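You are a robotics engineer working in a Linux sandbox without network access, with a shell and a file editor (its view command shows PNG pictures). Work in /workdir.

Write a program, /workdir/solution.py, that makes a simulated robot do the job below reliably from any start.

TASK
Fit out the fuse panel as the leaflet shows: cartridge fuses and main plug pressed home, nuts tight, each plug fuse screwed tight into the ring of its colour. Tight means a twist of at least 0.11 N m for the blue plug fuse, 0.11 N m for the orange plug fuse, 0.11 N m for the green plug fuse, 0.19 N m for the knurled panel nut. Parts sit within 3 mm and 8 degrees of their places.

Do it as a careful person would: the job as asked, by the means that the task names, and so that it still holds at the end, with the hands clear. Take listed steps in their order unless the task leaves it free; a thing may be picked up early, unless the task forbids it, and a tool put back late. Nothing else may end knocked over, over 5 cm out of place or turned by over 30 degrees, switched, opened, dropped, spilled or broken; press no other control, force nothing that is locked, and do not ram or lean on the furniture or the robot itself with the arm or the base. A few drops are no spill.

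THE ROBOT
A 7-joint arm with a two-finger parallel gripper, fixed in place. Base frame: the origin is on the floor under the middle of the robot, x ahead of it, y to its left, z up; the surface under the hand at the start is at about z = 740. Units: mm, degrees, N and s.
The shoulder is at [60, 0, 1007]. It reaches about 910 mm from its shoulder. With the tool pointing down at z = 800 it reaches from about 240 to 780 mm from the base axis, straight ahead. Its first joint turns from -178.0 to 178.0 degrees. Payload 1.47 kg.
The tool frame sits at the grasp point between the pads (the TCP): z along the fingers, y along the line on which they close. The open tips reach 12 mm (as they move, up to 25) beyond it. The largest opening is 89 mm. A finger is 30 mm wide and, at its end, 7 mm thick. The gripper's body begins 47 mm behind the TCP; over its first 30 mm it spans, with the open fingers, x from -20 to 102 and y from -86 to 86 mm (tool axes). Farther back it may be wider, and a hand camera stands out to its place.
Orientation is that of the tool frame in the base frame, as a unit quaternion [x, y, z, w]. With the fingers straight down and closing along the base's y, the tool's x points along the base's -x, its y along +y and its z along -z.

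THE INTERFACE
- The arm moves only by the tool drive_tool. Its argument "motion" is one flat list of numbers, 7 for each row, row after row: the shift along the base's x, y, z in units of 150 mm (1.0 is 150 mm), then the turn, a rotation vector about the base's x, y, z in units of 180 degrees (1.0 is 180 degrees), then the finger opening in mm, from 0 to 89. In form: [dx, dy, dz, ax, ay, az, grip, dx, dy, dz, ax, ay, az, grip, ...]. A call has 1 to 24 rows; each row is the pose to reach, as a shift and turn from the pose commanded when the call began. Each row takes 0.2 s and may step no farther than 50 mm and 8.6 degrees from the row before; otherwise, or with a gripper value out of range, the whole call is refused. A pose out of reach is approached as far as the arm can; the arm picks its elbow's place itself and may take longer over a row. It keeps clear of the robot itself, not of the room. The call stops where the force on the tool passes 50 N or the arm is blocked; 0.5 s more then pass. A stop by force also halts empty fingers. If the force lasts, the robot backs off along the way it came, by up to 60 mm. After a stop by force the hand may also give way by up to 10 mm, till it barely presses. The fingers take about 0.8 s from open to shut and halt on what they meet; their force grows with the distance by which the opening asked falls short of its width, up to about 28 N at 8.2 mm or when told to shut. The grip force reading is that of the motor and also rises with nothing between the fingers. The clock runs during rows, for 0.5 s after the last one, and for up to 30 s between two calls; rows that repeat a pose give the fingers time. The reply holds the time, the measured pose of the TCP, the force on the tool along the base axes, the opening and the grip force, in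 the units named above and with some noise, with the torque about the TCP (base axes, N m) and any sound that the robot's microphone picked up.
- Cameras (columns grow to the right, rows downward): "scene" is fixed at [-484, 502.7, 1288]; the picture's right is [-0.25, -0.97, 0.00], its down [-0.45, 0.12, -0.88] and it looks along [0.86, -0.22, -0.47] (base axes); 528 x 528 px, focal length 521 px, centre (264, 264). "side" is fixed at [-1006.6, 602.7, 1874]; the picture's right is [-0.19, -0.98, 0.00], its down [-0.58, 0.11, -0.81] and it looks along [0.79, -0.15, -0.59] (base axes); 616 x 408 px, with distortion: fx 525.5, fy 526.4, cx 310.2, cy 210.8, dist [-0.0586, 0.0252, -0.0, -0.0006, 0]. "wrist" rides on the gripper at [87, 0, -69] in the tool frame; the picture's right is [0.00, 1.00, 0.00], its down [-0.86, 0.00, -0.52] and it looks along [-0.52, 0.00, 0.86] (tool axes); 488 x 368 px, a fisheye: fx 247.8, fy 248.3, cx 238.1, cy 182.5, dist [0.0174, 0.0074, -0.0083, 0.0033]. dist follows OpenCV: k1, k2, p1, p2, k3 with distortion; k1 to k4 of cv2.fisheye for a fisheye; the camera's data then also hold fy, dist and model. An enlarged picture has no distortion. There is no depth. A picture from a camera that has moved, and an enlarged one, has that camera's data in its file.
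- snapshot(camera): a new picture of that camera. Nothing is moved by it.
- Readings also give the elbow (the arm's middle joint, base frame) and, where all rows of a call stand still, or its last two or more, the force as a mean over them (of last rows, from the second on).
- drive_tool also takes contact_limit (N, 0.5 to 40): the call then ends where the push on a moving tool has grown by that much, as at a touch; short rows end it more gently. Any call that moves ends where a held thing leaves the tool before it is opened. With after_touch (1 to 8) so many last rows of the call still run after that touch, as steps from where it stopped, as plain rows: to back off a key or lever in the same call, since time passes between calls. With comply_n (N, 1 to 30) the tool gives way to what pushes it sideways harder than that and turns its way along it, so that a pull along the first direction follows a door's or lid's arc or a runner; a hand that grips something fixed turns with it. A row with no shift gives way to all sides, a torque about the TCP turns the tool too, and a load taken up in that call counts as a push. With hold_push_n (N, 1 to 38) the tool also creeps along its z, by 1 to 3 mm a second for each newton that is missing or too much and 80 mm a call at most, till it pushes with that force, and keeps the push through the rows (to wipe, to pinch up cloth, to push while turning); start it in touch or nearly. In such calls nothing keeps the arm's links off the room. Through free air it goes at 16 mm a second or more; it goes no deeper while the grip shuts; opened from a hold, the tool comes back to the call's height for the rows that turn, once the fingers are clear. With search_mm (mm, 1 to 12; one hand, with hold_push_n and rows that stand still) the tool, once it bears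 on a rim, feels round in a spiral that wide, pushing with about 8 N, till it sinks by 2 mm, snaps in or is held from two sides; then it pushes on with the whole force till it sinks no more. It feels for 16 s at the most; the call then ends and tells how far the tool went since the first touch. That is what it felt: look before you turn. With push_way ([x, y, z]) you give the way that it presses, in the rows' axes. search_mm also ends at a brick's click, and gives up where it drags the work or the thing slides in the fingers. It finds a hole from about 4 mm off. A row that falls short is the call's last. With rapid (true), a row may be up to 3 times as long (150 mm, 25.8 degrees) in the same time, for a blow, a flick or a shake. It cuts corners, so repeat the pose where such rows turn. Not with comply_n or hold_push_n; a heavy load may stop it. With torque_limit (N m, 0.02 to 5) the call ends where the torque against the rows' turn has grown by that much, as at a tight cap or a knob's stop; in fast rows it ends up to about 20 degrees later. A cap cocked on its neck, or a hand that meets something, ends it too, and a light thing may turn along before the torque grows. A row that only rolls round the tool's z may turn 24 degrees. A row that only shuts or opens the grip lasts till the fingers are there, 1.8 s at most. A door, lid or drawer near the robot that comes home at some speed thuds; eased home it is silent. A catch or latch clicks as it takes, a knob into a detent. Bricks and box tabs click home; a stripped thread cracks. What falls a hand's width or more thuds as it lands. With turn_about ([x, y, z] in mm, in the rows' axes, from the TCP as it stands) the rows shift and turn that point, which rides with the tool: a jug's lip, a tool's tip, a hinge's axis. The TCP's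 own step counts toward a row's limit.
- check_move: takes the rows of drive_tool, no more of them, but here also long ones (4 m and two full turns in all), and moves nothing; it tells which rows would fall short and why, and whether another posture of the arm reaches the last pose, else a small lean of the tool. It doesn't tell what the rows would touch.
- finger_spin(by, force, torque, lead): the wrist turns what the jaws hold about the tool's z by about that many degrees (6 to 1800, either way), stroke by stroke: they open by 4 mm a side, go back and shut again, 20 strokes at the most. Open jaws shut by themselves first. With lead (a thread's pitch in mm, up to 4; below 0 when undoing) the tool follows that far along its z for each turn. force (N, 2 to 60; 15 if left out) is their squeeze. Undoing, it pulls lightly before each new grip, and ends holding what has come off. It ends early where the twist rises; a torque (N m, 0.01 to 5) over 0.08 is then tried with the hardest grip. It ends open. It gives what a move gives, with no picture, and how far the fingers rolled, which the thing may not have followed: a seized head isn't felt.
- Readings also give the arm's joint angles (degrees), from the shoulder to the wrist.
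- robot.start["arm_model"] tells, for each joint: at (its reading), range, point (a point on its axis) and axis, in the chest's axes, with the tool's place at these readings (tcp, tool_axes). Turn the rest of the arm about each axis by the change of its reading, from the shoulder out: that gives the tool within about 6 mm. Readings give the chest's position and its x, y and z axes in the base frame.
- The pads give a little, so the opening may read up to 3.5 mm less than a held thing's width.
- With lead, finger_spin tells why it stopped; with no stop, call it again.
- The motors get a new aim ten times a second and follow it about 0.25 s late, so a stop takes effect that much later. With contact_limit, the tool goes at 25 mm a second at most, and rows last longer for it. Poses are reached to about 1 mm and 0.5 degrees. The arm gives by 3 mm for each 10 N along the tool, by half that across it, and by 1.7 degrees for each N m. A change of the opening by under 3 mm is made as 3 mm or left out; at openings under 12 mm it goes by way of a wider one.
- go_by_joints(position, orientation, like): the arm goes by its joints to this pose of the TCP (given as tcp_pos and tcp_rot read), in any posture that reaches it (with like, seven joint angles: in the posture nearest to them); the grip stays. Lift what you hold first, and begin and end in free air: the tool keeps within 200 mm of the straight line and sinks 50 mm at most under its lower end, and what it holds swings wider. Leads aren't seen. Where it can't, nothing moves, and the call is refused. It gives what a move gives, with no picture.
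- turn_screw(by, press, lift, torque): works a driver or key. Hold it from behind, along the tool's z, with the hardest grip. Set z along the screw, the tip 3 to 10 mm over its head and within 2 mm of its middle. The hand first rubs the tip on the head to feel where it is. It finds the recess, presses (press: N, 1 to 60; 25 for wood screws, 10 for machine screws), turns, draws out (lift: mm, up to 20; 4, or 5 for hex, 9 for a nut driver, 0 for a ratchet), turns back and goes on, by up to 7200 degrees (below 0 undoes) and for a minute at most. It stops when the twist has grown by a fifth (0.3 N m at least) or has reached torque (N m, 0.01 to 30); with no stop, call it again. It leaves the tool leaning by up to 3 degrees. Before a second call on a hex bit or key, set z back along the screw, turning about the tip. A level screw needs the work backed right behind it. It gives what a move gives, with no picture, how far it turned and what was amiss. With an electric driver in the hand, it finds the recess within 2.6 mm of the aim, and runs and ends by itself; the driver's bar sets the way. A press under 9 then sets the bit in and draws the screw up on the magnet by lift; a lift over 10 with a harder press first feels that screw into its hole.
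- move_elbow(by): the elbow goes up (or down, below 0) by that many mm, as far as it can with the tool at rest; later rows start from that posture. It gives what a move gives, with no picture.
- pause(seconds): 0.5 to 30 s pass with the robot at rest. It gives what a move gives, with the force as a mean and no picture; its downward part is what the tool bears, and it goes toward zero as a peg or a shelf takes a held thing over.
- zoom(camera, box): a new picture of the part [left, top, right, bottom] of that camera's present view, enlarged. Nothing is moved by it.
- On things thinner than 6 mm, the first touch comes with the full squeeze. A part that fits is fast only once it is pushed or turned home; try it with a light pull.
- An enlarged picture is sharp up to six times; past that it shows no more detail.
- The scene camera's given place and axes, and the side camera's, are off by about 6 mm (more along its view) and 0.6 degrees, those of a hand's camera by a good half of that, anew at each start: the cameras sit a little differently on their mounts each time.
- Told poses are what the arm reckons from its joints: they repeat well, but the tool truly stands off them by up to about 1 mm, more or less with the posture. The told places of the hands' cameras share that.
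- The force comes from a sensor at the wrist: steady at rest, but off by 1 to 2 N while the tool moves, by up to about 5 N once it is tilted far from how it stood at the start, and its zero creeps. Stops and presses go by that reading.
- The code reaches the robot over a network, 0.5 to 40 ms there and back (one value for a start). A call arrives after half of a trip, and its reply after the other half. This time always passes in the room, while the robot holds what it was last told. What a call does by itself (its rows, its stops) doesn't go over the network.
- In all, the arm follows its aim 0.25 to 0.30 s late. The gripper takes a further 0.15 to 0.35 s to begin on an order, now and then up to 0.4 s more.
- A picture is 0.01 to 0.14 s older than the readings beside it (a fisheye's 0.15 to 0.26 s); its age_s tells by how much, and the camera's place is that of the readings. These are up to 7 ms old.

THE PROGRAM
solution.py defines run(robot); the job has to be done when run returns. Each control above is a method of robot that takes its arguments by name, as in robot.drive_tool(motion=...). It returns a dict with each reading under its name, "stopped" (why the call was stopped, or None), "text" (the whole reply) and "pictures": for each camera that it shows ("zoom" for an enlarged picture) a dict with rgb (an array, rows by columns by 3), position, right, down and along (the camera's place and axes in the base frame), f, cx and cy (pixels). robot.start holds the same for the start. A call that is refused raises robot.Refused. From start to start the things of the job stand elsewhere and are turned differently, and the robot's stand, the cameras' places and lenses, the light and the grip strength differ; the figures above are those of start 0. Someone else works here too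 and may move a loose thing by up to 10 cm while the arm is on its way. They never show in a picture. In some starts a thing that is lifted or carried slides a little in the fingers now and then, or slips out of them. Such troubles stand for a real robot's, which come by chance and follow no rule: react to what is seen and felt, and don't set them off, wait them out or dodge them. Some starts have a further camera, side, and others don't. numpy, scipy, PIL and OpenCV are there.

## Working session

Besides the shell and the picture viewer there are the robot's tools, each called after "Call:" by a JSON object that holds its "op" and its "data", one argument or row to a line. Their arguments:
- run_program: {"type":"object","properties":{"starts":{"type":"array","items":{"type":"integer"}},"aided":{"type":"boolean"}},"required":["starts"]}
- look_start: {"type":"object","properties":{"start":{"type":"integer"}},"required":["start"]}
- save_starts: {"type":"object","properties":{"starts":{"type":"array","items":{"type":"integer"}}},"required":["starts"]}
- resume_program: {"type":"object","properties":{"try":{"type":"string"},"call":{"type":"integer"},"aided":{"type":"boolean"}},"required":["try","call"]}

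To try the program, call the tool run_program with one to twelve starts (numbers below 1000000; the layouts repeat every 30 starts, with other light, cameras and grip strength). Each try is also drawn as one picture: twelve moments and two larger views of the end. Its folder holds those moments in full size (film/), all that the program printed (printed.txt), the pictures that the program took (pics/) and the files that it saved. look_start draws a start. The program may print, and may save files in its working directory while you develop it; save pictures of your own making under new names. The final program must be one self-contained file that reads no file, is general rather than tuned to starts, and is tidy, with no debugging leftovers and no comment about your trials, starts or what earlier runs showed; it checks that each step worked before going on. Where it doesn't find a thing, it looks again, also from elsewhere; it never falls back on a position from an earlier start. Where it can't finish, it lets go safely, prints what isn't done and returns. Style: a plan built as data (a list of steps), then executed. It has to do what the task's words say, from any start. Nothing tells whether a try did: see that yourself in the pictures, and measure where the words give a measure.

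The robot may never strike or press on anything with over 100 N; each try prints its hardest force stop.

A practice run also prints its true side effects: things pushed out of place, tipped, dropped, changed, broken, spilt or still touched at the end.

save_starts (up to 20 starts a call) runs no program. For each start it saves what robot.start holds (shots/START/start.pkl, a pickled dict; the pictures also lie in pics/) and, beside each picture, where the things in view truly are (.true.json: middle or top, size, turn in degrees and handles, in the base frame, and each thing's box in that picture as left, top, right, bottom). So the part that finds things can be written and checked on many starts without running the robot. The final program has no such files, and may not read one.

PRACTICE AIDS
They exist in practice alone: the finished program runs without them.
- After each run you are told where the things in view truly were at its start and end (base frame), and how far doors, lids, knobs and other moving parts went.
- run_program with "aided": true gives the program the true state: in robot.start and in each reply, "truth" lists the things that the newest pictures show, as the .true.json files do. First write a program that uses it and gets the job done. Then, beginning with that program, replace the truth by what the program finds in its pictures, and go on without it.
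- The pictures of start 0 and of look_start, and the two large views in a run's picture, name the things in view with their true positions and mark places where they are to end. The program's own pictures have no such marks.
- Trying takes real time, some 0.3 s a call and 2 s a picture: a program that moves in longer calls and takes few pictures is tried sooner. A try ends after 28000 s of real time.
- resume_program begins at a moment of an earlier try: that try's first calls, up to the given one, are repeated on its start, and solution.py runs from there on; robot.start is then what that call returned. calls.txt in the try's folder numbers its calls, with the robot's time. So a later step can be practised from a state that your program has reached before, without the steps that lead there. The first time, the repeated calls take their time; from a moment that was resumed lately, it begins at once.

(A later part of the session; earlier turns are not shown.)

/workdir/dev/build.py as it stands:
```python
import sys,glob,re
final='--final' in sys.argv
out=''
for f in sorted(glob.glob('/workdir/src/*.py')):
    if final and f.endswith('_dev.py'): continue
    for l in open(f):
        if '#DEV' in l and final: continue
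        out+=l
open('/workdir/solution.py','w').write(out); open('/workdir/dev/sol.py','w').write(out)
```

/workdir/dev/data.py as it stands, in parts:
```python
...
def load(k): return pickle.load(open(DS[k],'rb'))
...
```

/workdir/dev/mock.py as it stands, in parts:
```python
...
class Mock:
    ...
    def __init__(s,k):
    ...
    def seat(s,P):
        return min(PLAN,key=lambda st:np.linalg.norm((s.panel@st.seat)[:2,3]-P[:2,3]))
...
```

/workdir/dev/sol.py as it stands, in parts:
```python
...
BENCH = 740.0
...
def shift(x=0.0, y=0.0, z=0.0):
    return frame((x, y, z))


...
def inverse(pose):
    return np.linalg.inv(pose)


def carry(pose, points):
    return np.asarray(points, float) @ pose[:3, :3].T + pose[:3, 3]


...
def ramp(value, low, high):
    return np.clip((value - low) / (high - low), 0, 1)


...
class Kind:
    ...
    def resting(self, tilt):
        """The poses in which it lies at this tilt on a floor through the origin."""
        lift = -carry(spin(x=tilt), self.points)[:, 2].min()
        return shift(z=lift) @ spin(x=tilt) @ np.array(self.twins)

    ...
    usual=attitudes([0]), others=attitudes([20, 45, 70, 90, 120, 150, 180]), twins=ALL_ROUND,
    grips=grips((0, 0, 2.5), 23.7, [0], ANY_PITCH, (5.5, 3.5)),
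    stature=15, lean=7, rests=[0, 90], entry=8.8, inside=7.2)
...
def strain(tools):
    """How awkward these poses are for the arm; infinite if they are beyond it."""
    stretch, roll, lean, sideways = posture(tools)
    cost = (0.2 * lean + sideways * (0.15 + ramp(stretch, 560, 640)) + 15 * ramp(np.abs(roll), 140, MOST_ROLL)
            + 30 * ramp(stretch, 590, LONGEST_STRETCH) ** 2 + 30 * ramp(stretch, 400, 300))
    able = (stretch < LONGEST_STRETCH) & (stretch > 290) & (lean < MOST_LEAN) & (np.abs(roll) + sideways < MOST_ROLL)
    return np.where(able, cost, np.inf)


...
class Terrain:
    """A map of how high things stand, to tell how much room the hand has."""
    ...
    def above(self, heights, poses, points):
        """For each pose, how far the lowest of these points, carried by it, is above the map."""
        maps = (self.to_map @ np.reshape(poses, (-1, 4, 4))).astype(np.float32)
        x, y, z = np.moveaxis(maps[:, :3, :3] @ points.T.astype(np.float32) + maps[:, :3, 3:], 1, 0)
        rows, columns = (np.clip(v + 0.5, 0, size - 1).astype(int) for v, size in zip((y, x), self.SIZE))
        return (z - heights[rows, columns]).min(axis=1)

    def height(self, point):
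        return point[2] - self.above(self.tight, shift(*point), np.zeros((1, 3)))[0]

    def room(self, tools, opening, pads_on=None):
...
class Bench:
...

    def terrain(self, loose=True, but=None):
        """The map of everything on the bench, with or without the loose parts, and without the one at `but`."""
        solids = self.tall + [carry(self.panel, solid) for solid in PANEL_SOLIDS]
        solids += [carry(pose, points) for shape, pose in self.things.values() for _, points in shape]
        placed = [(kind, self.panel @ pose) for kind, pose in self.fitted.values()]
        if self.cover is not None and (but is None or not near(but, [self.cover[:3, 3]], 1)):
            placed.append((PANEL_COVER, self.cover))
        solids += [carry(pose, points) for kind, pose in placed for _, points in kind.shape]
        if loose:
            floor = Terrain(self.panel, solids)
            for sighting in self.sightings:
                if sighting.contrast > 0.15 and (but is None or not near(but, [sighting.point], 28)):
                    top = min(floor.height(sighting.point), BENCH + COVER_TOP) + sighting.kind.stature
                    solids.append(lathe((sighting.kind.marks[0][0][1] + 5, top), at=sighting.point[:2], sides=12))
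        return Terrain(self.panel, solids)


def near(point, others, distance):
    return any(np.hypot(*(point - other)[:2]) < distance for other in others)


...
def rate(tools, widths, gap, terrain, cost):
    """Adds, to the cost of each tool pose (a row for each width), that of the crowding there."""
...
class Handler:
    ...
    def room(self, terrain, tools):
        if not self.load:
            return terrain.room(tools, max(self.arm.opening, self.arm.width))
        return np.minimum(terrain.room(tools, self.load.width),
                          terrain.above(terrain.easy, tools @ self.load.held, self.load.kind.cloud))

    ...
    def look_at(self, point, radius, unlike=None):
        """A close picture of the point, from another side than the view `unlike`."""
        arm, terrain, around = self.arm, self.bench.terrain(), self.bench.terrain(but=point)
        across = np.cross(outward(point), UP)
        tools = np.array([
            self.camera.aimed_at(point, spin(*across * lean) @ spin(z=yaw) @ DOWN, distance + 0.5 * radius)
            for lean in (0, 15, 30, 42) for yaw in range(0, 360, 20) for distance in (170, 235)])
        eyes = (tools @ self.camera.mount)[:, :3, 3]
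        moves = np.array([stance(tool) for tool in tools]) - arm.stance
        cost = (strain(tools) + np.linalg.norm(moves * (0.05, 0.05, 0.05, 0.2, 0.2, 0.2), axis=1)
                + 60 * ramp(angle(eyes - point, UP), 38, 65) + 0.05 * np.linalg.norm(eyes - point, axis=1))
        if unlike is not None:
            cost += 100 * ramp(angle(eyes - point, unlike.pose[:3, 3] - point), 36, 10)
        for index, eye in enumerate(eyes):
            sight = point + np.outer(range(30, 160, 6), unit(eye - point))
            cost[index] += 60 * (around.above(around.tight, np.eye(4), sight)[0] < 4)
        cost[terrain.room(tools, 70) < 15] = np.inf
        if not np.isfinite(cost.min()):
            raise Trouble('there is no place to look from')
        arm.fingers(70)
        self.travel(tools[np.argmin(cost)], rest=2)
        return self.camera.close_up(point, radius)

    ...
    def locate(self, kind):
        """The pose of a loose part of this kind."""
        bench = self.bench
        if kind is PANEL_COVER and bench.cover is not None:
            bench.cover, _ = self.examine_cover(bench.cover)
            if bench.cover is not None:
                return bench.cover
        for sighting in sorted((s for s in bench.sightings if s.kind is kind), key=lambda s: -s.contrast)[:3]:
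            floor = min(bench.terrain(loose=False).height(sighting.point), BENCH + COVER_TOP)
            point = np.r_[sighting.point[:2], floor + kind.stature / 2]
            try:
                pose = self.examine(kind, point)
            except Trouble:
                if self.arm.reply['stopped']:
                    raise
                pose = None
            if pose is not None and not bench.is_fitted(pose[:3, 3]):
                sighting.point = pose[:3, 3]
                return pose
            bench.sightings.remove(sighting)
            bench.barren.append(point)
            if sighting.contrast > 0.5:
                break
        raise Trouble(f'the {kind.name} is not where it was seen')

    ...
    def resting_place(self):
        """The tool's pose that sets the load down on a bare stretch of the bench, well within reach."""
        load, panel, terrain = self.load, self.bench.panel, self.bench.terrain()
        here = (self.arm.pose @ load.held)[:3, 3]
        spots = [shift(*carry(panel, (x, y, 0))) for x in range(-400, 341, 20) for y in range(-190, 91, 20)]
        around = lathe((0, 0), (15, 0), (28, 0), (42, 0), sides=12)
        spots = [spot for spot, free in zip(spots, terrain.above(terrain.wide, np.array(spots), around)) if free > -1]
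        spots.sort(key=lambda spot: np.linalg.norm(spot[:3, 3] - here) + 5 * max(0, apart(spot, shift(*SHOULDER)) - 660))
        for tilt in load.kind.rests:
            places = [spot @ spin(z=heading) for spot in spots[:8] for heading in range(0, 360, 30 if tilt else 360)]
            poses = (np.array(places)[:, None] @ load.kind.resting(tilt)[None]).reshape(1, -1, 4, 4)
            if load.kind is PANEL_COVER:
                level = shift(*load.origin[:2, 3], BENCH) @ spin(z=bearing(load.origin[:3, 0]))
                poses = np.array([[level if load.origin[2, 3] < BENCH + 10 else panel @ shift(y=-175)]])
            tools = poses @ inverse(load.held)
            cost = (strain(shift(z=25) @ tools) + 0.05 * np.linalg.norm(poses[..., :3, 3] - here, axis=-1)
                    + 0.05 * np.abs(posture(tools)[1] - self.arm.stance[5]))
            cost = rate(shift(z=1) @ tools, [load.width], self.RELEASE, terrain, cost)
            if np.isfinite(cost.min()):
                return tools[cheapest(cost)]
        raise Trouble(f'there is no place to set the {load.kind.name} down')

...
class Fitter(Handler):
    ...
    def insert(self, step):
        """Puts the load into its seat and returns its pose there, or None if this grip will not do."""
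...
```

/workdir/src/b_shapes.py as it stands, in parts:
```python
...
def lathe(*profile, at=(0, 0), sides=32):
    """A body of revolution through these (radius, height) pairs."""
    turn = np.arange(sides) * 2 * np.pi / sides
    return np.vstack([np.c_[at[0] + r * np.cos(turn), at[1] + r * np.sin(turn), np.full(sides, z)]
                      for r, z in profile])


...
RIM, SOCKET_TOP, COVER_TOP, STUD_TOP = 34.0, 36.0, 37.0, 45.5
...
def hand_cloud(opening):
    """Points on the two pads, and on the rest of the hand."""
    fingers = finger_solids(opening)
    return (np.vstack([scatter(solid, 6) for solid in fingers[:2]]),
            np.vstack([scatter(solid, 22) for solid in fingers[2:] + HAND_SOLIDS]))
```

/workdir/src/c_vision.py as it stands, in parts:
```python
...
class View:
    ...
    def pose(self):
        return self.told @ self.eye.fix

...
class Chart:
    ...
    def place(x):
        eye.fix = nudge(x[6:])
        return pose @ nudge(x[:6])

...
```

```bash
cd /workdir; python3 - <<'E'
def sub(p,*pairs):
    s=open(p).read()
    for a,b in zip(pairs[::2],pairs[1::2]):
        assert a in s,(p,a); s=s.replace(a,b)
    open(p,'w').write(s)
open('dev/ed.py','w').write('''def sub(p,*pairs):
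    import glob
    p=glob.glob(f'/workdir/src/{p}_*.py')[0] if len(p)==1 else p
    s=open(p).read()
    for a,b in zip(pairs[::2],pairs[1::2]):
        if '...' in a and a not in s:
            h,t=a.split('...',1); i=s.index(h); j=s.index(t,i+len(h))+len(t); s=s[:i]+b+s[j:]
        else:
            assert s.count(a)==1,(p,s.count(a),a); s=s.replace(a,b)
    open(p,'w').write(s)
''')
import sys; sys.path.insert(0,'dev'); from ed import sub
sub('e',"30 * ramp(stretch, 400, 300))","30 * ramp(stretch, 330, 220))","(stretch > 290)","(stretch > 210)",
"""    def __init__(self, ground, solids):...for size in (3, 9, 15))
""",'''    def __init__(self, ground, solids, loose=()):
        self.to_map = np.diag([1 / self.STEP, 1 / self.STEP, 1, 1]) @ shift(*-self.CORNER) @ inverse(ground)
        firm = self.heights(solids)
        crowded = np.maximum(firm, self.heights(loose))
        self.tight, self.wide, self.close, self.easy = (
            cv2.dilate(heights, cv2.getStructuringElement(cv2.MORPH_ELLIPSE, (size, size)))
            for heights, size in ((firm, 3), (firm, 15), (crowded, 3), (crowded, 9)))

    def heights(self, solids):
        heights = np.zeros(self.SIZE, np.float32)
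        for solid in sorted((carry(self.to_map, solid) for solid in solids), key=lambda solid: solid[:, 2].max()):
            outline = cv2.convexHull(np.round(solid[:, :2] * 16).astype(np.int32))
            cv2.fillConvexPoly(heights, outline, float(solid[:, 2].max()), shift=4)
        return heights
''',
"""    def room(self, tools, opening, pads_on=None):...15 * (snug < 0.8), np.inf)
""",'''    def room(self, tools, opening, under_pads):
        pads, rest = hand_cloud(round(opening))
        return np.minimum(self.above(under_pads, tools, pads), self.above(self.wide, tools, rest) - 5)

    def crowding(self, tools, width, gap):
        """The cost of holding something this wide at these poses, and of coming and going with the gap open."""
        if not len(tools):
            return np.zeros(0)
        room = np.min([self.room(tools, width, self.tight),
                       *[self.room(tools @ shift(z=-back), width + gap, self.tight) for back in (0, 12, 30, 55)]], 0)
        pads = hand_cloud(round(width + gap))[0]
        brushes = [self.above(heights, tools, pads) < 0.8 for heights in (self.easy, self.close)]
        return np.where(room > 0.8, 12 * ramp(room, 3.5, 0.8) + np.dot((15, 45), brushes), np.inf)
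''')
sub('f',"""    def terrain(self, loose=True, but=None):
        \"\"\"The map of everything on the bench, with or without the loose parts, and without the one at `but`.\"\"\"""","""    def terrain(self, but=None):
        \"\"\"The map of everything on the bench but the loose part at that place.\"\"\"""",
"""        if loose:...return Terrain(self.panel, solids)
""","""        floor = Terrain(self.panel, solids)
        loose = [lathe((seen.kind.marks[0][0][1] + 5, floor.rest_height(seen.point) + seen.kind.stature),
                       at=seen.point[:2], sides=12)
                 for seen in self.sightings if seen.contrast > 0.12 and (but is None or not near(but, [seen.point], 28))]
        return Terrain(self.panel, solids, loose)
""")
sub('e',"""    def height(self, point):
        return point[2] - self.above(self.tight, shift(*point), np.zeros((1, 3)))[0]
""","""    def rest_height(self, point):
        \"\"\"The height of what a loose part at this place lies on.\"\"\"
        return min(point[2] - self.above(self.tight, shift(*point), np.zeros((1, 3)))[0], BENCH + COVER_TOP)
""")
sub('g',"terrain.room(tools, max(self.arm.opening, self.arm.width))","terrain.room(tools, max(self.arm.opening, self.arm.width), terrain.easy)",
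"terrain.room(tools, self.load.width),","terrain.room(tools, self.load.width, terrain.easy),",
"around.above(around.tight, np.eye(4), sight)","around.above(around.close, np.eye(4), sight)",
"terrain.room(tools, 70) < 15","terrain.room(tools, 70, terrain.easy) < 15",
"""            floor = min(bench.terrain(loose=False).height(sighting.point), BENCH + COVER_TOP)
            point = np.r_[sighting.point[:2], floor + kind.stature / 2]
""","""            point = np.r_[sighting.point[:2], bench.terrain().rest_height(sighting.point) + kind.stature / 2]
""",
"lathe((0, 0), (15, 0), (28, 0), (42, 0), sides=12)","lathe((0, 0), (15, 0), (30, 0), (45, 0), sides=12)","terrain.above(terrain.wide, np.array(spots), around)","terrain.above(terrain.easy, np.array(spots), around)")
sub('d',"ANY_PITCH, (5.5, 3.5))","ANY_PITCH, (5.5, 3.5, 1.5))")
E
cat > dev/allmock.sh <<'E'
cd /workdir; python3 dev/build.py; cd dev; (timeout 570 python3 mock.py 0 1 2 4 6 7 8 9 -v > /tmp/m1.txt 2>&1 &  timeout 570 python3 mock.py 10 11 12 13 14 15 16 17 -v > /tmp/m2.txt 2>&1; wait); cat /tmp/m1.txt /tmp/m2.txt | grep -e '^start' -e '^set down' -e '^OUT' -e Error -e '^[a-z ]*[0-9]*: [tn]' -e 'while' -e File -e 'width 42' | cut -c1-170
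E
bash dev/allmock.sh; grep -e '^sightings' /tmp/m1.txt | grep -o "('green[^)]*)" | head -12 | tr '\n' ' '
```

```text
grip cost 61.12 onward 0.00 width 42.50 gap 16 pitch 0.00 posture [328.69  91.9    0.     0.  ]
done: nut 1
done: nut 2
plug fuse 3: the green plug fuse is not where it was seen
start 0 robot 640 calls 367 pics 68 cpu 21
set down at [-140.  -130.     7.3] tilt 0.0
done: nut 1
done: nut 2
plug fuse 3: the green plug fuse is not where it was seen
start 1 robot 674 calls 369 pics 72 cpu 22
grip cost 60.69 onward 0.00 width 42.50 gap 16 pitch 0.00 posture [338.62  78.49   0.     0.  ]
done: nut 1
done: nut 2
plug fuse 3: the green plug fuse is not where it was seen
start 2 robot 659 calls 380 pics 68 cpu 22
grip cost 61.69 onward 0.00 width 42.50 gap 16 pitch 0.00 posture [324.31  85.23   0.     0.  ]
done: nut 1
done: nut 2
plug fuse 3: the green plug fuse is not where it was seen
start 4 robot 662 calls 381 pics 68 cpu 21
done: nut 1
done: nut 2
plug fuse 3: the green plug fuse is not where it was seen
start 6 robot 659 calls 362 pics 68 cpu 21
grip cost 60.77 onward 0.00 width 42.50 gap 16 pitch 0.00 posture [413.89  69.26   0.     0.  ]
done: nut 1
set down at [-140.  -150.    12.2] tilt 90.0
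set down at [-140.  -150.    12.2] tilt 90.0
set down at [-140.  -150.    12.2] tilt 90.0
set down at [-140.  -150.    12.2] tilt 90.0
nut 2: no grip takes the nut to its seat
not done: nut 2, plug fuse 1, plug fuse 2, plug fuse 3, plug fuse 4, main plug
start 7 robot 467 calls 274 pics 56 cpu 20
done: nut 1
done: nut 2
plug fuse 3: the green plug fuse is not where it was seen
start 8 robot 676 calls 389 pics 68 cpu 21
grip cost 68.71 onward 0.00 width 42.50 gap 16 pitch 0.00 posture [298.1  102.67   0.     0.  ]
set down at [-360.  -190.     7.3] tilt 0.0
done: nut 1
done: nut 2
main plug: the main plug is not where it was seen
start 9 robot 871 calls 530 pics 91 cpu 24
grip cost 75.07 onward 0.00 width 42.50 gap 16 pitch 0.00 posture [275.07  88.03   0.     0.  ]
done: nut 1
done: nut 2
plug fuse 3: the green plug fuse is not where it was seen
start 10 robot 636 calls 349 pics 68 cpu 21
grip cost 64.12 onward 3.31 width 42.50 gap 16 pitch 0.00 posture [442.72  91.83   0.     0.  ]
done: nut 1
done: nut 2
plug fuse 3: the green plug fuse is not where it was seen
start 11 robot 653 calls 377 pics 68 cpu 22
done: nut 1
done: nut 2
plug fuse 3: the green plug fuse is not where it was seen
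start 12 robot 635 calls 347 pics 68 cpu 22
grip cost 60.94 onward 0.00 width 42.50 gap 16 pitch 0.00 posture [340.72  90.02   0.     0.  ]
done: nut 1
done: nut 2
plug fuse 3: the green plug fuse is not where it was seen
start 13 robot 634 calls 361 pics 68 cpu 21
grip cost 72.55 onward 0.00 width 42.50 gap 16 pitch 0.00 posture [284.63 105.02   0.     0.  ]
done: nut 1
done: nut 2
plug fuse 3: the green plug fuse is not where it was seen
start 14 robot 685 calls 409 pics 68 cpu 21
done: nut 1
done: nut 2
plug fuse 3: the green plug fuse is not where it was seen
start 15 robot 629 calls 345 pics 68 cpu 22
grip cost 60.83 onward 0.00 width 42.50 gap 16 pitch 0.00 posture [345.52  75.49   0.     0.  ]
done: nut 1
done: nut 2
plug fuse 3: the green plug fuse is not where it was seen
start 16 robot 643 calls 368 pics 68 cpu 21
done: nut 1
done: nut 2
plug fuse 3: the green plug fuse is not where it was seen
start 17 robot 664 calls 384 pics 68 cpu 21
('green', 0.73, -585, 48) ('green', 0.71, -585, -32) ('green', 0.59, 317, 70) ('green', 0.35, -585, -182) ('green', 0.32, -558, 228) ('green', 0.3, -488, -132) ('green', 0.66, -588, 48) ('green', 0.65, -588, -32) ('green', 0.57, 220, 62) ('green', 0.51, -578, -187) ('green', 0.41, -568, 230) ('green', 0.28, -493, -135) 
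```

```bash
cd /workdir; python3 - <<'E'
import sys; sys.path.insert(0,'dev'); from ed import sub
sub('f',"""                    if not near(point, known, 24):
""","""                    if not near(point, known, 24) and carry(inverse(self.panel), point)[0] > -540:
""",
"""        loose = [lathe((seen.kind...28))]
""","""        loose = [lathe((seen.kind.marks[0][0][1] + 5, floor.rest_height(seen.point) + seen.kind.stature),
                       at=seen.point[:2], sides=12) for seen in self.sightings
                 if seen.contrast > 0.12 and not within_outline(seen.point, self.panel)
                 and (but is None or not near(but, [seen.point], 28))]
""",
"""def near(point""","""def within_outline(point, pose):
    \"\"\"Whether the point lies over the panel, or the cover, at this pose.\"\"\"
    return bool(np.all(np.abs(carry(inverse(pose), point)[:2]) < (152, 66)))


def near(point""")
sub('g',"""            self.bench.cover = None
        if not arm.reach""","""            self.bench.cover = None
            self.bench.sightings = [seen for seen in self.bench.sightings if not within_outline(seen.point, pose)]
        if not arm.reach""",
"tools = kind.resting(tilt)[None] @ holds[:, None]","tools = shift(z=self.DROP) @ kind.resting(tilt)[None] @ holds[:, None]",
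"rate(shift(z=1) @ tools, [load.width]","rate(shift(z=self.DROP) @ tools, [load.width]",
"    STANDOFF = 55.0\n","    STANDOFF = 55.0\n    DROP = 4.0  # how high over the bench a part may be let go\n",
"self.bench.terrain(but=seat[:3, 3])","self.bench.terrain()")
sub('d',"stature=15, lean=7,","stature=15, lean=45,")
E
sed -i "s/-e '^\[a-z \]\*\[0-9\]\*: \[tn\]'/-e '^[a-z ]*[0-9]*: the' -e ': no '/" dev/allmock.sh; bash dev/allmock.sh
```

```text
start 0 robot 842 calls 486 pics 92 cpu 25
start 1 robot 831 calls 468 pics 92 cpu 26
start 2 robot 856 calls 505 pics 92 cpu 24
start 4 robot 865 calls 506 pics 92 cpu 23
main plug: the main plug cannot be gripped where it lies
start 6 robot 786 calls 425 pics 88 cpu 23
set down at [-120.  -130.     7.3] tilt 0.0
set down at [ 140.  -130.    15.4] tilt 80.0
start 7 robot 928 calls 543 pics 100 cpu 25
start 8 robot 851 calls 486 pics 93 cpu 26
main plug: the main plug is not where it was seen
start 9 robot 812 calls 486 pics 87 cpu 24
start 10 robot 801 calls 439 pics 92 cpu 26
grip cost 59.44 onward 9.65 width 42.60 gap 16 pitch 30.00 posture [610.61   3.15  30.     1.36]
start 11 robot 888 calls 538 pics 92 cpu 27
start 12 robot 862 calls 505 pics 92 cpu 25
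start 13 robot 805 calls 446 pics 92 cpu 24
start 14 robot 889 calls 539 pics 92 cpu 24
start 15 robot 775 calls 420 pics 92 cpu 25
start 16 robot 844 calls 483 pics 92 cpu 26
start 17 robot 835 calls 480 pics 92 cpu 25
```

Call:
{"op": "run_program", "data": {
  "starts": [0,7,11,6],
  "aided": true
}}

```text
start 0: the program ran to its end; ended at 279 s after 154 calls; force stops 0; side effects: none; picture: runs/011_start0/film.png
truly, at the start (base frame, mm): panel cover middle [344.0, 288.0, 751.0], turned -46.0 degrees; cartridge fuse middle [204.0, 498.0, 761.0], turned -45.0 degrees; cartridge fuse middle [237.0, 532.0, 761.0], turned -45.0 degrees; knurled panel nut middle [243.0, 460.0, 755.0], turned -2.0 degrees; knurled panel nut middle [165.0, 462.0, 755.0], turned -64.0 degrees; blue plug fuse middle [483.0, 122.0, 758.0], turned -39.0 degrees; orange plug fuse middle [562.0, 28.0, 758.0], turned -65.0 degrees; green plug fuse middle [742.0, 245.0, 758.0], turned 136.0 degrees; blue plug fuse middle [640.0, 68.0, 758.0], turned 43.0 degrees; main plug middle [97.0, 549.0, 762.0], turned 165.0 degrees; fuse panel middle [463.0, 421.0, 763.0], turned -45.0 degrees; drilled fuse block middle [587.0, 191.0, 751.0], turned -45.0 degrees
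truly, at the end (base frame, mm): panel cover middle [344.0, 288.0, 751.0], turned -46.0 degrees; cartridge fuse middle [204.0, 498.0, 761.0], turned -45.0 degrees; cartridge fuse middle [237.0, 532.0, 761.0], turned -45.0 degrees; knurled panel nut middle [243.0, 460.0, 755.0], turned -2.0 degrees; knurled panel nut middle [165.0, 462.0, 755.0], turned -64.0 degrees; blue plug fuse middle [483.0, 122.0, 758.0], turned -39.0 degrees; orange plug fuse middle [562.0, 28.0, 758.0], turned -65.0 degrees; green plug fuse middle [742.0, 245.0, 758.0], turned 136.0 degrees; blue plug fuse middle [640.0, 68.0, 758.0], turned 43.0 degrees; main plug middle [97.0, 549.0, 762.0], turned 165.0 degrees; fuse panel leaflet middle [549.0, 642.0, 873.0], turned -34.0 degrees; fuse panel middle [463.0, 421.0, 763.0], turned -45.0 degrees; drilled fuse block middle [587.0, 191.0, 751.0], turned -45.0 degrees; fuse parts board middle [224.0, 519.0, 752.0], turned -45.0 degrees
cartridge fuse 1: the panel is not seen clearly
cartridge fuse 1: the panel is not seen clearly
cartridge fuse 1: the panel is not seen clearly
cartridge fuse 1: the panel is not seen clearly
cartridge fuse 1: the panel is not seen clearly
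cartridge fuse 1: the panel is not seen clearly
cartridge fuse 1: the panel is not seen clearly
not done: cartridge fuse 1, cartridge fuse 2, cover, nut 1, nut 2, plug fuse 1, plug fuse 2, plug fuse 3, plug fuse 4, main plug

start 7: the program ran to its end; ended at 64 s after 31 calls; force stops 0; side effects: none; picture: runs/011_start7/film.png
truly, at the start (base frame, mm): panel cover middle [498.0, 222.0, 751.0], turned -42.0 degrees; cartridge fuse middle [354.0, 453.0, 761.0], turned -45.0 degrees; cartridge fuse middle [388.0, 487.0, 761.0], turned -45.0 degrees; knurled panel nut middle [506.0, 552.0, 747.0], turned -5.0 degrees; knurled panel nut middle [447.0, 453.0, 751.0], turned -167.0 degrees; blue plug fuse middle [713.0, -10.0, 758.0], turned -146.0 degrees; orange plug fuse middle [823.0, 243.0, 758.0], turned -20.0 degrees; green plug fuse middle [786.0, 33.0, 755.0], turned 33.0 degrees; blue plug fuse middle [613.0, 26.0, 758.0], turned -131.0 degrees; main plug middle [291.0, 349.0, 762.0], turned -61.0 degrees
truly, at the end (base frame, mm): panel cover middle [498.0, 222.0, 751.0], turned -42.0 degrees; cartridge fuse middle [354.0, 453.0, 761.0], turned -45.0 degrees; cartridge fuse middle [388.0, 487.0, 761.0], turned -45.0 degrees; knurled panel nut middle [506.0, 552.0, 747.0], turned -5.0 degrees; knurled panel nut middle [447.0, 453.0, 751.0], turned -167.0 degrees; blue plug fuse middle [713.0, -10.0, 758.0], turned -146.0 degrees; orange plug fuse middle [823.0, 243.0, 758.0], turned -20.0 degrees; green plug fuse middle [786.0, 33.0, 755.0], turned 33.0 degrees; blue plug fuse middle [613.0, 26.0, 758.0], turned -131.0 degrees; main plug middle [291.0, 349.0, 762.0], turned -61.0 degrees; fuse panel middle [605.0,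 350.0, 763.0], turned -45.0 degrees; fuse panel leaflet middle [749.0, 533.0, 873.0], turned -51.0 degrees; drilled fuse block middle [728.0, 120.0, 751.0], turned -45.0 degrees; fuse parts board middle [375.0, 474.0, 752.0], turned -45.0 degrees
cartridge fuse 1: the arm did not get there (out of reach)
cartridge fuse 1: the arm did not get there (out of reach)
cartridge fuse 1: the arm did not get there (out of reach)
cartridge fuse 1: the arm did not get there (out of reach)
cartridge fuse 1: the arm did not get there (out of reach)
cartridge fuse 1: the arm did not get there (out of reach)
cartridge fuse 1: the arm did not get there (out of reach)
while clearing the hand: there is no clear way
not done: cartridge fuse 1, cartridge fuse 2, cover, nut 1, nut 2, plug fuse 1, plug fuse 2, plug fuse 3, plug fuse 4, main plug

start 11: the program ran to its end; ended at 1965 s after 1437 calls; force stops 0; side effects: none; picture: runs/011_start11/film.png
truly, at the start (base frame, mm): panel cover middle [404.0, 388.0, 751.0], turned -43.0 degrees; cartridge fuse middle [284.0, 595.0, 761.0], turned -45.0 degrees; cartridge fuse middle [317.0, 629.0, 761.0], turned -45.0 degrees; knurled panel nut middle [208.0, 667.0, 747.0], turned 22.0 degrees; knurled panel nut middle [205.0, 490.0, 747.0], turned -34.0 degrees; blue plug fuse middle [615.0, 254.0, 766.0], turned 80.0 degrees; orange plug fuse middle [514.0, 196.0, 758.0], turned 12.0 degrees; green plug fuse middle [857.0, 320.0, 758.0], turned -160.0 degrees; blue plug fuse middle [587.0, 181.0, 758.0], turned 95.0 degrees; main plug middle [452.0, 699.0, 762.0], turned 178.0 degrees; drilled fuse block middle [659.0, 260.0, 751.0], turned -39.0 degrees
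truly, at the end (base frame, mm): panel cover middle [534.0, 490.0, 785.0], turned -46.0 degrees; cartridge fuse middle [447.0, 540.0, 763.0], turned -45.0 degrees; cartridge fuse middle [484.0, 577.0, 763.0], turned -45.0 degrees; knurled panel nut middle [630.0, 392.0, 784.0], turned -18.0 degrees; knurled panel nut middle [438.0, 588.0, 784.0], turned 110.0 degrees; blue plug fuse middle [574.0, 403.0, 775.0], turned 81.0 degrees; orange plug fuse middle [620.0, 448.0, 775.0], turned -102.0 degrees; green plug fuse middle [535.0, 443.0, 775.0], turned 135.0 degrees; blue plug fuse middle [581.0, 487.0, 775.0], turned 158.0 degrees; main plug middle [502.0, 522.0, 785.0], turned 134.0 degrees; fuse panel middle [534.0, 490.0, 763.0], turned -45.0 degrees; fuse parts board middle [304.0, 615.0, 752.0], turned -45.0 degrees; drilled fuse block middle [659.0, 260.0, 751.0], turned -39.0 degrees; fuse panel leaflet middle [683.0, 702.0, 873.0], turned -44.0 degrees
truly, parts that move: green mailer right inner wall turns from 90 (shut) to 0 (open) degrees: -0 at the start, -0 to -0 on the way, -0 at the end; green mailer right wall top turns from 90 (shut) to 0 (open) degrees: -0 at the start, -0 to -0 on the way, -0 at the end; green mailer right outer wall turns from 90 (shut) to 0 (open) degrees: -0 at the start, -0 to -0 on the way, -0 at the end; green mailer right back ear turns from 90 (shut) to 0 (open) degrees: 0 at the start, 0 to 0 on the way, 0 at the end; green mailer right front ear turns from 90 (shut) to 0 (open) degrees: -0 at the start, -0 to -0 on the way, -0 at the end
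cartridge fuse 1: the cartridge fuse does not sit right
cartridge fuse 1: the cartridge fuse does not sit right
done: cartridge fuse 1
cartridge fuse 2: the cartridge fuse does not sit right
done: cartridge fuse 2
cover: the cover does not sit right
cover: the cover does not sit right
cover: the cover does not sit right
cover: the cover does not sit right
cover: the cover does not sit right
done: cover
done: nut 1
nut 2: the fingers did not close on the part
nut 2: the nut did not get over its seat
nut 2: the nut does not sit right
done: nut 2
done: plug fuse 1
done: plug fuse 2
done: plug fuse 3
done: plug fuse 4
done: main plug

start 6: the program ran to its end; ended at 781 s after 541 calls; force stops 0; side effects: none; picture: runs/011_start6/film.png
truly, at the start (base frame, mm): panel cover middle [419.0, 154.0, 751.0], turned 129.0 degrees; cartridge fuse middle [284.0, 383.0, 761.0], turned -45.0 degrees; cartridge fuse middle [317.0, 416.0, 761.0], turned -45.0 degrees; knurled panel nut middle [229.0, 453.0, 747.0], turned 155.0 degrees; knurled panel nut middle [436.0, 553.0, 747.0], turned 28.0 degrees; blue plug fuse middle [632.0, -97.0, 758.0], turned -2.0 degrees; orange plug fuse middle [763.0, -5.0, 758.0], turned -81.0 degrees; green plug fuse middle [705.0, 163.0, 758.0], turned 40.0 degrees; blue plug fuse middle [529.0, -47.0, 758.0], turned 145.0 degrees; main plug middle [464.0, 508.0, 758.0], turned 71.0 degrees; drilled fuse block middle [658.0, 49.0, 751.0], turned -45.0 degrees; fuse panel middle [534.0, 279.0, 763.0], turned -45.0 degrees
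truly, at the end (base frame, mm): panel cover middle [533.0, 279.0, 785.0], turned -45.0 degrees; cartridge fuse middle [447.0, 329.0, 763.0], turned 135.0 degrees; cartridge fuse middle [484.0, 366.0, 763.0], turned -45.0 degrees; knurled panel nut middle [437.0, 376.0, 784.0], turned 162.0 degrees; knurled panel nut middle [436.0, 553.0, 747.0], turned 28.0 degrees; blue plug fuse middle [632.0, -97.0, 758.0], turned -2.0 degrees; orange plug fuse middle [763.0, -5.0, 758.0], turned -81.0 degrees; green plug fuse middle [705.0, 163.0, 758.0], turned 40.0 degrees; blue plug fuse middle [529.0, -47.0, 758.0], turned 145.0 degrees; main plug middle [463.0, 506.0, 758.0], turned 71.0 degrees; fuse panel middle [534.0, 279.0, 763.0], turned -45.0 degrees; fuse parts board middle [306.0, 405.0, 752.0], turned -45.0 degrees; drilled fuse block middle [658.0, 49.0, 751.0], turned -45.0 degrees; fuse panel leaflet middle [721.0, 437.0, 873.0], turned -33.0 degrees
truly, parts that move: green mailer right inner wall turns from 90 (shut) to 0 (open) degrees: -0 at the start, -0 to -0 on the way, -0 at the end; green mailer right wall top turns from 90 (shut) to 0 (open) degrees: -0 at the start, -0 to -0 on the way, -0 at the end; green mailer right outer wall turns from 90 (shut) to 0 (open) degrees: -0 at the start, -0 to -0 on the way, -0 at the end; green mailer right front ear turns from 90 (shut) to 0 (open) degrees: -0 at the start, -0 to -0 on the way, -0 at the end; green mailer right lid wing turns from 90 (shut) to 0 (open) degrees: 0 at the start, 0 to 0 on the way, 0 at the end; green mailer right back ear turns from 90 (shut) to 0 (open) degrees: 0 at the start, 0 to 0 on the way, 0 at the end
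done: cartridge fuse 1
done: cartridge fuse 2
done: cover
nut 1: the fingers met something
nut 1: the wrist does not turn
nut 1: the nut is not where it was seen
done: nut 1
nut 2: the nut is not where it was seen
nut 2: the nut is not where it was seen
nut 2: the nut is not where it was seen
nut 2: the nut is not where it was seen
nut 2: the arm did not get there (out of reach)
nut 2: the arm did not get there (out of reach)
nut 2: the arm did not get there (out of reach)
not done: nut 2, plug fuse 1, plug fuse 2, plug fuse 3, plug fuse 4, main plug
```

```bash
cd /workdir; ls runs/011_start0 | head -20; head -12 runs/011_start0/log.txt | cut -c1-220; echo; head -12 runs/011_start7/log.txt | cut -c1-300; head -14 runs/011_start7/trace.txt | cut -c1-250
```

```text
calls.txt
film
film.png
log.txt
pics
printed.txt
solution.py
trace.txt
0/0 ===== cartridge fuse 1 0
0/14 cover roughly 0.26 [340. 290. 743.] -45.00
18/31 search panel 0.27 [460.92 549.51 770.  ]
32/49 search panel 0.28 [456.92 560.46 770.  ]
32/50 wall 309.25 0.21 leaflet [37.75 18.97 -0.   -0.   -0.   -8.33]
47/68 calibrated 0.09 [ 0.71  0.8  -0.32  0.2  -0.13  0.08] [458.55 560.22 739.98] 52.76
47/68 >> cartridge fuse 1: the panel is not seen clearly
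47/68 ===== cartridge fuse 1 1
62/87 search panel 0.26 [452.56 562.25 769.98]
62/88 wall 314.67 0.23 leaflet [191.   248.94   0.    -0.     0.    -8.56]
78/104 calibrated 0.09 [ 1.07 -0.98  1.78  0.01 -0.33  0.08] [454.47 563.53 739.96] 54.69
78/104 >> cartridge fuse 1: the panel is not seen clearly

0/0 ===== cartridge fuse 1 0
0/13 cover roughly 0.29 [500. 225. 743.] -45.00
18/33 search panel 0.23 [606.77 476.02 770.  ]
29/46       ! ['out of reach, approached as far as the arm can: row 3 (row 3: joint 1 at its end (1 is at the shoulder); short by 6.0 mm and 0.0 degrees)']
29/46 >> cartridge fuse 1: the arm did not get there (out of reach)
29/46 ===== cartridge fuse 1 1
34/51       ! ['out of reach, approached as far as the arm can: row 1 (row 1: joint 1 at its end (1 is at the shoulder); short by 28.0 mm and 0.0 degrees)']
34/51 >> cartridge fuse 1: the arm did not get there (out of reach)
34/51 ===== cartridge fuse 1 2
39/56       ! ['out of reach, approached as far as the arm can: row 2 (row 2: joint 1 at its end (1 is at the shoulder); short by 4.0 mm and 0.0 degrees)']
39/56 >> cartridge fuse 1: the arm did not get there (out of reach)
39/56 ===== cartridge fuse 1 3
0/0 ===== cartridge fuse 1 0
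0/13 cover roughly 0.29 [500. 225. 743.] -45.00
    8.2 1  p [ 354.   103.8 1092.9] lag [0. 0. 0.] F [-0.1, 0.0, 0.0] Mz 0.0 w 49.9 q [  66  -40  -31  125  -19   91 -139] ['mean force: [-0.02, -0.05, -0.02]']
    13.6 24  p [ 492.5  273.5 1092.6] lag [-0.57 -0.02  0.3 ] F [0.0, 0.2, -0.3] Mz 0.0 w 49.9 q [ 62   8 -33  88   4  86 -16] []
    14.3 1  p [ 492.3  273.5 1092.7] lag [-0.37 -0.02  0.2 ] F [0.1, 0.1, -0.1] Mz 0.0 w 49.9 q [ 62   8 -33  88   4  86 -16] ['mean force: [0.06, 0.05, -0.17]']
    15.7 1  p [ 492.3  273.5 1092.7] lag [-0.37 -0.02  0.2 ] F [0.0, -0.1, -0.1] Mz 0.0 w 88.8 q [ 62   8 -33  88   4  86 -16] ['mean force: [0.04, 0.03, -0.19]']
    17.9 8  p [ 492.1  273.7 1015.4] lag [-0.17 -0.22  0.13] F [0.1, 0.4, -0.2] Mz -0.01 w 88.8 q [ 69 -15 -37 134  -3  28 -12] ['mean force: [0.05, 0.2, -0.2]']
    pic snapshot cam-reading [ 0.65 -0.02 -0.13]
18/33 search panel 0.23 [606.77 476.02 770.  ]
    24.9 16  p [ 449.  153. 1015.] lag [-0.31  0.29  0.53] F [0.3, 0.3, -0.4] Mz 0.03 w 88.8 q [ 108  -24  -89  109    4   85 -114] ['mean force: [0.24, -0.14, -0.48]']
    pic snapshot cam-reading [ 0.18  0.63 -0.01]
    26.9 6  p [ 548.   251.8 1015.5] lag [-0.32  0.49  0.03] F [0.2, 0.1, -0.6] Mz 0.02 w 88.8 q [ 152  -43 -113   78   -8   89 -100] ['mean force: [0.99, 0.19, -0.37]']
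    pic snapshot cam-reading [-0.04  0.63 -0.17]
    28.7 5  p [ 599.   319.3 1016.2] lag [ 3.06  5.27 -0.67] F [0.7, 0.4, -0.3] Mz 0.07 w 88.8 q [ 175  -65 -100   42  -34  104  -89] ['out of reach, approached as far as the arm can: row 3 (row 3: joint 1 at its end (1 is at the shoulder); short by 
```

```bash
cd /workdir; grep -v -e sightings -e ' board ' -e ' block ' -e ' carton ' runs/011_start11/log.txt | cut -c1-190 | head -120
```

```text
0/0 ===== cartridge fuse 1 0
0/14 cover roughly 0.32 [400. 385. 743.] -45.00
20/34 search panel 0.46 [532.23 497.43 770.  ]
33/53 search panel 0.43 [535.06 497.43 770.  ]
33/54 wall 416.00 0.00 leaflet [-42.64 160.52   0.     0.    -0.     0.94]
49/74 calibrated 0.84 [ 3.04  4.35 -1.85 -0.01  0.06  0.17] [534.25 492.26 742.26] -45.03
49/74 wall 418.00 -0.00 leaflet [-41.92 160.14   0.     0.     0.     0.8 ]
49/75 follow panel 0.82 [ 0.17  0.31 -0.76  0.02 -0.14 -0.11]
49/79 cover 0.45 0.86 [ -18.5  -165.21    2.06   -0.25   -0.12    1.99]
61/89 examine cartridge fuse 0.98 at [-250.6  -57.    22.9] tilt 89.7 err [0.4 0.8 1.9] t8
65/94 examine cartridge fuse 0.96 at [-250.5  -57.    22.9] tilt 89.7 err [0.5 0.7 1.9] t8
65/94 grip cost 29.84 onward 25.10 width 13.70 gap 16 pitch 90.00 posture [605.32 -67.21   0.25   0.23]
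70/98 hover 0.98 [ 0.02 -0.29  0.16]
82/113 in hand cartridge fuse 1.00 [ 0.57 -0.24 -0.54  0.   -0.23 -0.34] held [ 0.15 -0.23 21.77] at [-96.2  23.4  56.6] tilt 89.5 err [0.3 1.1 2.6] t8
82/114 follow panel 0.55 [-0.62 -0.47  2.21  0.09 -0.04  0.08]
86/120       ! ["stopped in row 7: the force on the tool changed by as much as was asked; the commanded pose now lies on the row's line, as far along as the tool got"]
86/120   felt (0, 0) height 6.55 side [-0.04  0.21] [-0.34  0.11] [-0.4  0.   0.1]
96/129       ! ["stopped in row 8: the force on the tool changed by as much as was asked; the commanded pose now lies on the row's line, as far along as the tool got"]
98/133       ! ['heard: snap']
101/136   pressed 15 height 1.49
111/148 follow panel 0.85 [ 0.05  0.29  2.78 -0.11 -0.16  0.01]
111/148 inspect 0.89 [0.3  2.37 0.19] [-0.09 -0.29  2.37] at [-96.7  25.8  25.4] tilt 89.8 err [0.  1.3 2.4] t17
111/148 >> cartridge fuse 1: the cartridge fuse does not sit right
111/148 ===== cartridge fuse 1 1
126/164 follow panel 0.82 [ 0.99 -0.11  1.44 -0.16 -0.08 -0.04]
126/169 cover 0.45 0.83 [ -18.53 -165.25    1.72   -0.3    -0.19    1.96]
141/184 follow panel 0.74 [-0.52 -0.63  2.09 -0.05  0.02 -0.08]
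141/184 inspect 0.91 [0.41 1.86 0.26] [-0.37  0.16  1.86] at [-97.   26.3  24.9] tilt 89.8 err [0.1 1.1 1.9] t17
149/192       ! ["stopped in row 11: the force on the tool changed by as much as was asked; the commanded pose now lies on the row's line, as far along as the tool got"]
154/198   pressed 15 height 1.19
163/209 follow panel 0.85 [-0.42  0.66  2.98 -0.11 -0.19  0.08]
163/209 inspect 0.90 [0.36 2.76 0.2 ] [-0.04 -0.35  2.76] at [-96.6  25.7  25.8] tilt 89.8 err [0.1 1.2 2.8] t18
163/209 >> cartridge fuse 1: the cartridge fuse does not sit right
163/209 ===== cartridge fuse 1 2
179/228 follow panel 0.77 [ 0.39  0.47  0.81 -0.07 -0.23 -0.01]
179/233 cover 0.45 0.84 [ -18.38 -165.32    1.53   -0.46   -0.23    1.99]
194/247 follow panel 0.87 [-0.5  -0.24  2.05  0.03 -0.03  0.11]
194/247 inspect 0.89 [0.4  2.16 0.49] [-0.21 -0.34  2.16] at [-96.8  25.8  25.2] tilt 89.5 err [-0.1  1.4  2.2] t18
202/255       ! ["stopped in row 12: the force on the tool changed by as much as was asked; the commanded pose now lies on the row's line, as far along as the tool got"]
207/264   pressed 15 height 1.19
217/277 follow panel 0.87 [-0.04  0.05  2.67 -0.02 -0.04 -0.06]
217/277 inspect 0.89 [0.53 1.99 0.32] [-0.2  -0.49  1.99] at [-96.8  25.6  25. ] tilt 90.3 err [-0.1  1.4  2. ] t18
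217/277 >> done: cartridge fuse 1
217/277 ===== cartridge fuse 2 0
220/280 examine cartridge fuse 0.95 at [-249.7 -105.1   22.2] tilt 88.3 err [-0.7  0.4  1.2] t8
223/284 examine cartridge fuse 0.96 at [-250.1 -104.4   23.5] tilt 89.8 err [-0.4  1.1  2.5] t8
223/284 grip cost 0.20 onward -0.35 width 13.70 gap 16 pitch 90.00 posture [561.62 -65.54   0.19   0.18]
227/288 hover 0.99 [0.1  0.03 0.1 ]
238/302 in hand cartridge fuse 0.99 [ 0.14 -0.28 -0.02 -0.   -0.01 -0.27] held [-0.18 -0.28 22.31] at [-96.  -26.1  56.6] tilt 89.7 err [-0.1  1.3  2.6] t9
238/303 follow panel 0.62 [ 0.27 -0.25  2.47 -0.01 -0.03  0.13]
243/310       ! ["stopped in row 8: the force on the tool changed by as much as was asked; the commanded pose now lies on the row's line, as far along as the tool got"]
243/310   felt (0, 0) height 5.86 side [-0.34  0.07] [-0.14  0.57] [ 0.2 -0.4  0. ]
252/319       ! ["stopped in row 9: the force on the tool changed by as much as was asked; the commanded pose now lies on the row's line, as far along as the tool got"]
256/323       ! ['heard: snap']
258/328   pressed 15 height 1.69
266/338   pressed 25 height 1.19
275/348 follow panel 0.84 [-0.4   0.19  2.6   0.1  -0.18 -0.06]
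275/348 inspect 0.81 [0.37 2.41 0.17] [ 0.37 -0.02  2.41] at [-96.2 -26.1  25.4] tilt 89.8 err [0.5 1.4 2.4] t22
275/348 >> cartridge fuse 2: the cartridge fuse does not sit right
275/348 ===== cartridge fuse 2 1
290/365 follow panel 0.83 [ 0.36 -0.05  1.34 -0.04 -0.17 -0.07]
290/369 cover 0.45 0.85 [ -18.48 -165.07    2.04   -0.2    -0.06    1.96]
305/383 follow panel 0.88 [-0.48 -0.21  1.91  0.02 -0.06  0.06]
305/383 inspect 0.82 [0.33 1.99 0.25] [ 0.33 -0.    1.99] at [-96.3 -26.1  25. ] tilt 89.7 err [0.2 1.4 2. ] t22
314/390       ! ["stopped in row 12: the force on the tool changed by as much as was asked; the commanded pose now lies on the row's line, as far along as the tool got"]
319/397   pressed 15 height 1.19
328/406 follow panel 0.87 [-0.05  0.2   2.41 -0.   -0.13  0.02]
328/406 inspect 0.82 [0.47 1.63 0.27] [ 0.33 -0.33  1.63] at [-96.3 -26.4  24.6] tilt 90.3 err [0.1 1.3 1.6] t23
328/406 >> done: cartridge fuse 2
328/406 ===== cover 0
334/412 examine cover 0.88 at [ -17.7 -164.9    2. ] tilt 0.2 err [0.7 0.8 2.3] t0
334/412 grip cost 5.38 onward 3.82 width 10 gap 16 pitch 0.00 posture [442.74   2.02   0.24   0.  ]
338/417 hover 0.93 [-0.13  0.26 -0.24]
350/430 in hand cover 0.94 [ 0.11  0.47  0.48 -0.14 -0.14 -0.13] held [-0.46  4.   30.29] at [-0.4  0.5 69. ] tilt 0.4 err [-0.1  0.6  1.3] t0
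356/436       ! ["stopped in row 14: the force on the tool changed by as much as was asked; the commanded pose now lies on the row's line, as far along as the tool got"]
356/436   felt (0, 0) height 1.60 side [0.68 0.32] [0.18 0.52] [ 0.1  0.2 -2.4]
366/448 examine cover 0.94 at [-0.1  0.7 36.3] tilt 0.1 err [0.2 0.5 2.6] t0
366/448 follow panel 0.99 [ 0.32 -0.07  2.38  0.03  0.06  0.01]
366/448 >> cover: the cover does not sit right
366/448 ===== cover 1
381/464 follow panel 0.49 [ 0.36 -0.29  1.91  0.09 -0.11 -0.01]
381/468 cover 0.43 0.79 [-0.72  0.5  36.69  0.17  0.09 -0.01]
395/478 examine cover 0.92 at [-0.6  1.  36.5] tilt 0.2 err [0.3 0.3 2.8] t0
395/478 follow panel 0.99 [-0.    0.26  2.54  0.06 -0.03  0.01]
395/478 grip cost 156.29 onward 150.00 width 10 gap 16 pitch 0.00 posture [609.21   1.45   0.22   0.04]
400/481 hover 0.94 [-0.11  0.43 -0.12]
410/490 in hand cover 0.95 [-0.52  0.5   0.25 -0.16 -0.07 -0.08] held [-0.48  4.03 30.59] at [ 0.  -0.3 69.8] tilt 0.3 err [0.  0.3 2.1] t0
416/495       ! ["stopped in row 14: the force on the tool changed by as much as was asked; the commanded pose now lies on the row's line, as far along as the tool got"]
416/495   felt (0, 0) height 2.19 side [-0.5   0.21] [0.2  0.31] [-0.4 -0.3 -2.2]
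426/505 examine cover 0.94 at [ 0.3  0.9 36.8] tilt 0.3 err [0.  0.8 3.1] t0
426/505 follow panel 0.99 [-0.14  0.15  3.06  0.11  0.14 -0.01]
426/505 >> cover: the cover does not sit right
426/505 ===== cover 2
442/521 follow panel 0.57 [ 0.26  0.09  1.41  0.09  0.07 -0.11]
442/525 cover 0.46 0.69 [ 0.25  0.14 36.17  0.73  0.    0.08]
456/539 examine cover 0.93 at [ 0.5  0.6 36.5] tilt 0.4 err [0.2 0.5 2.8] t0
456/539 follow panel 0.99 [ 0.27 -0.21  2.65  0.11 -0.    0.06]
456/539 grip cost 156.18 onward 150.00 width 10 gap 16 pitch 0.00 posture [608.6    1.46   0.36   0.1 ]
461/544 hover 0.91 [-0.19  0.13 -0.14]
471/554 in hand cover 0.94 [ 0.24  0.47  0.47 -0.14 -0.02 -0.13] held [ 0.18  3.99 30.69] at [ 0.1  0.3 69.3] tilt 0.3 err [0.7 0.4 1.6] t0
477/562       ! ["stopped in row 13: the force on the tool changed by as much as was asked; the commanded pose now lies on the row's line, as far along as the tool got"]
477/562   felt (0, 0) height 1.99 side [-0.79  0.44] [0.21 0.24] [ 0.  -0.2 -2.5]
487/572 examine cover 0.94 at [ 0.4  0.4 36.6] tilt 0.2 err [1.1 0.2 2.9] t0
487/572 follow panel 0.99 [ 0.03 -0.15  2.58  0.06  0.04 -0.  ]
487/572 >> cover: the cover does not sit right
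487/572 ===== cover 3
502/589 follow panel 0.54 [ 0.08  0.37  1.66  0.21  0.02 -0.18]
502/593 cover 0.45 0.76 [ 0.58 -0.38 36.5   0.6   0.08  0.12]
516/605 examine cover 0.93 at [ 0.3  0.1 36.3] tilt 0.2 err [1.  0.  2.6] t0
516/605 follow panel 0.99 [ 0.1  -0.49  2.39  0.07 -0.06  0.19]
516/606 grip cost 156.30 onward 150.00 width 10 gap 16 pitch 0.00 posture [608.9    1.51   0.2    0.1 ]
521/610 hover 0.92 [ 0.07  0.5  -0.13]
531/623 in hand cover 0.93 [ 0.05  0.42  0.29 -0.    0.07 -0.05] held [-0.87  3.92 29.84] at [ 0.   0.1 69.8] tilt 0.2 err [0.7 0.9 2.1] t0
537/631       ! ["stopped in row 13: the force on the tool changed by as much as was asked; the commanded pose now lies on the row's line, as far along as the tool got"]
537/631   felt (0, 0) height 1.74 side [-0.48 -0.54] [0.72 0.46] [ 0.1  0.1 -2.2]
547/640 examine cover 0.94 at [ 0.3  0.2 36.4] tilt 0.1 err [ 0.9 -0.2  2.7] t0
547/640 follow panel 1.00 [-0.06 -0.02  2.38  0.05  0.02 -0.02]
547/641 >> cover: the cover does not sit right
547/641 ===== cover 4
562/655 follow panel 0.51 [ 0.07 -0.11  1.67  0.08  0.08  0.08]
```

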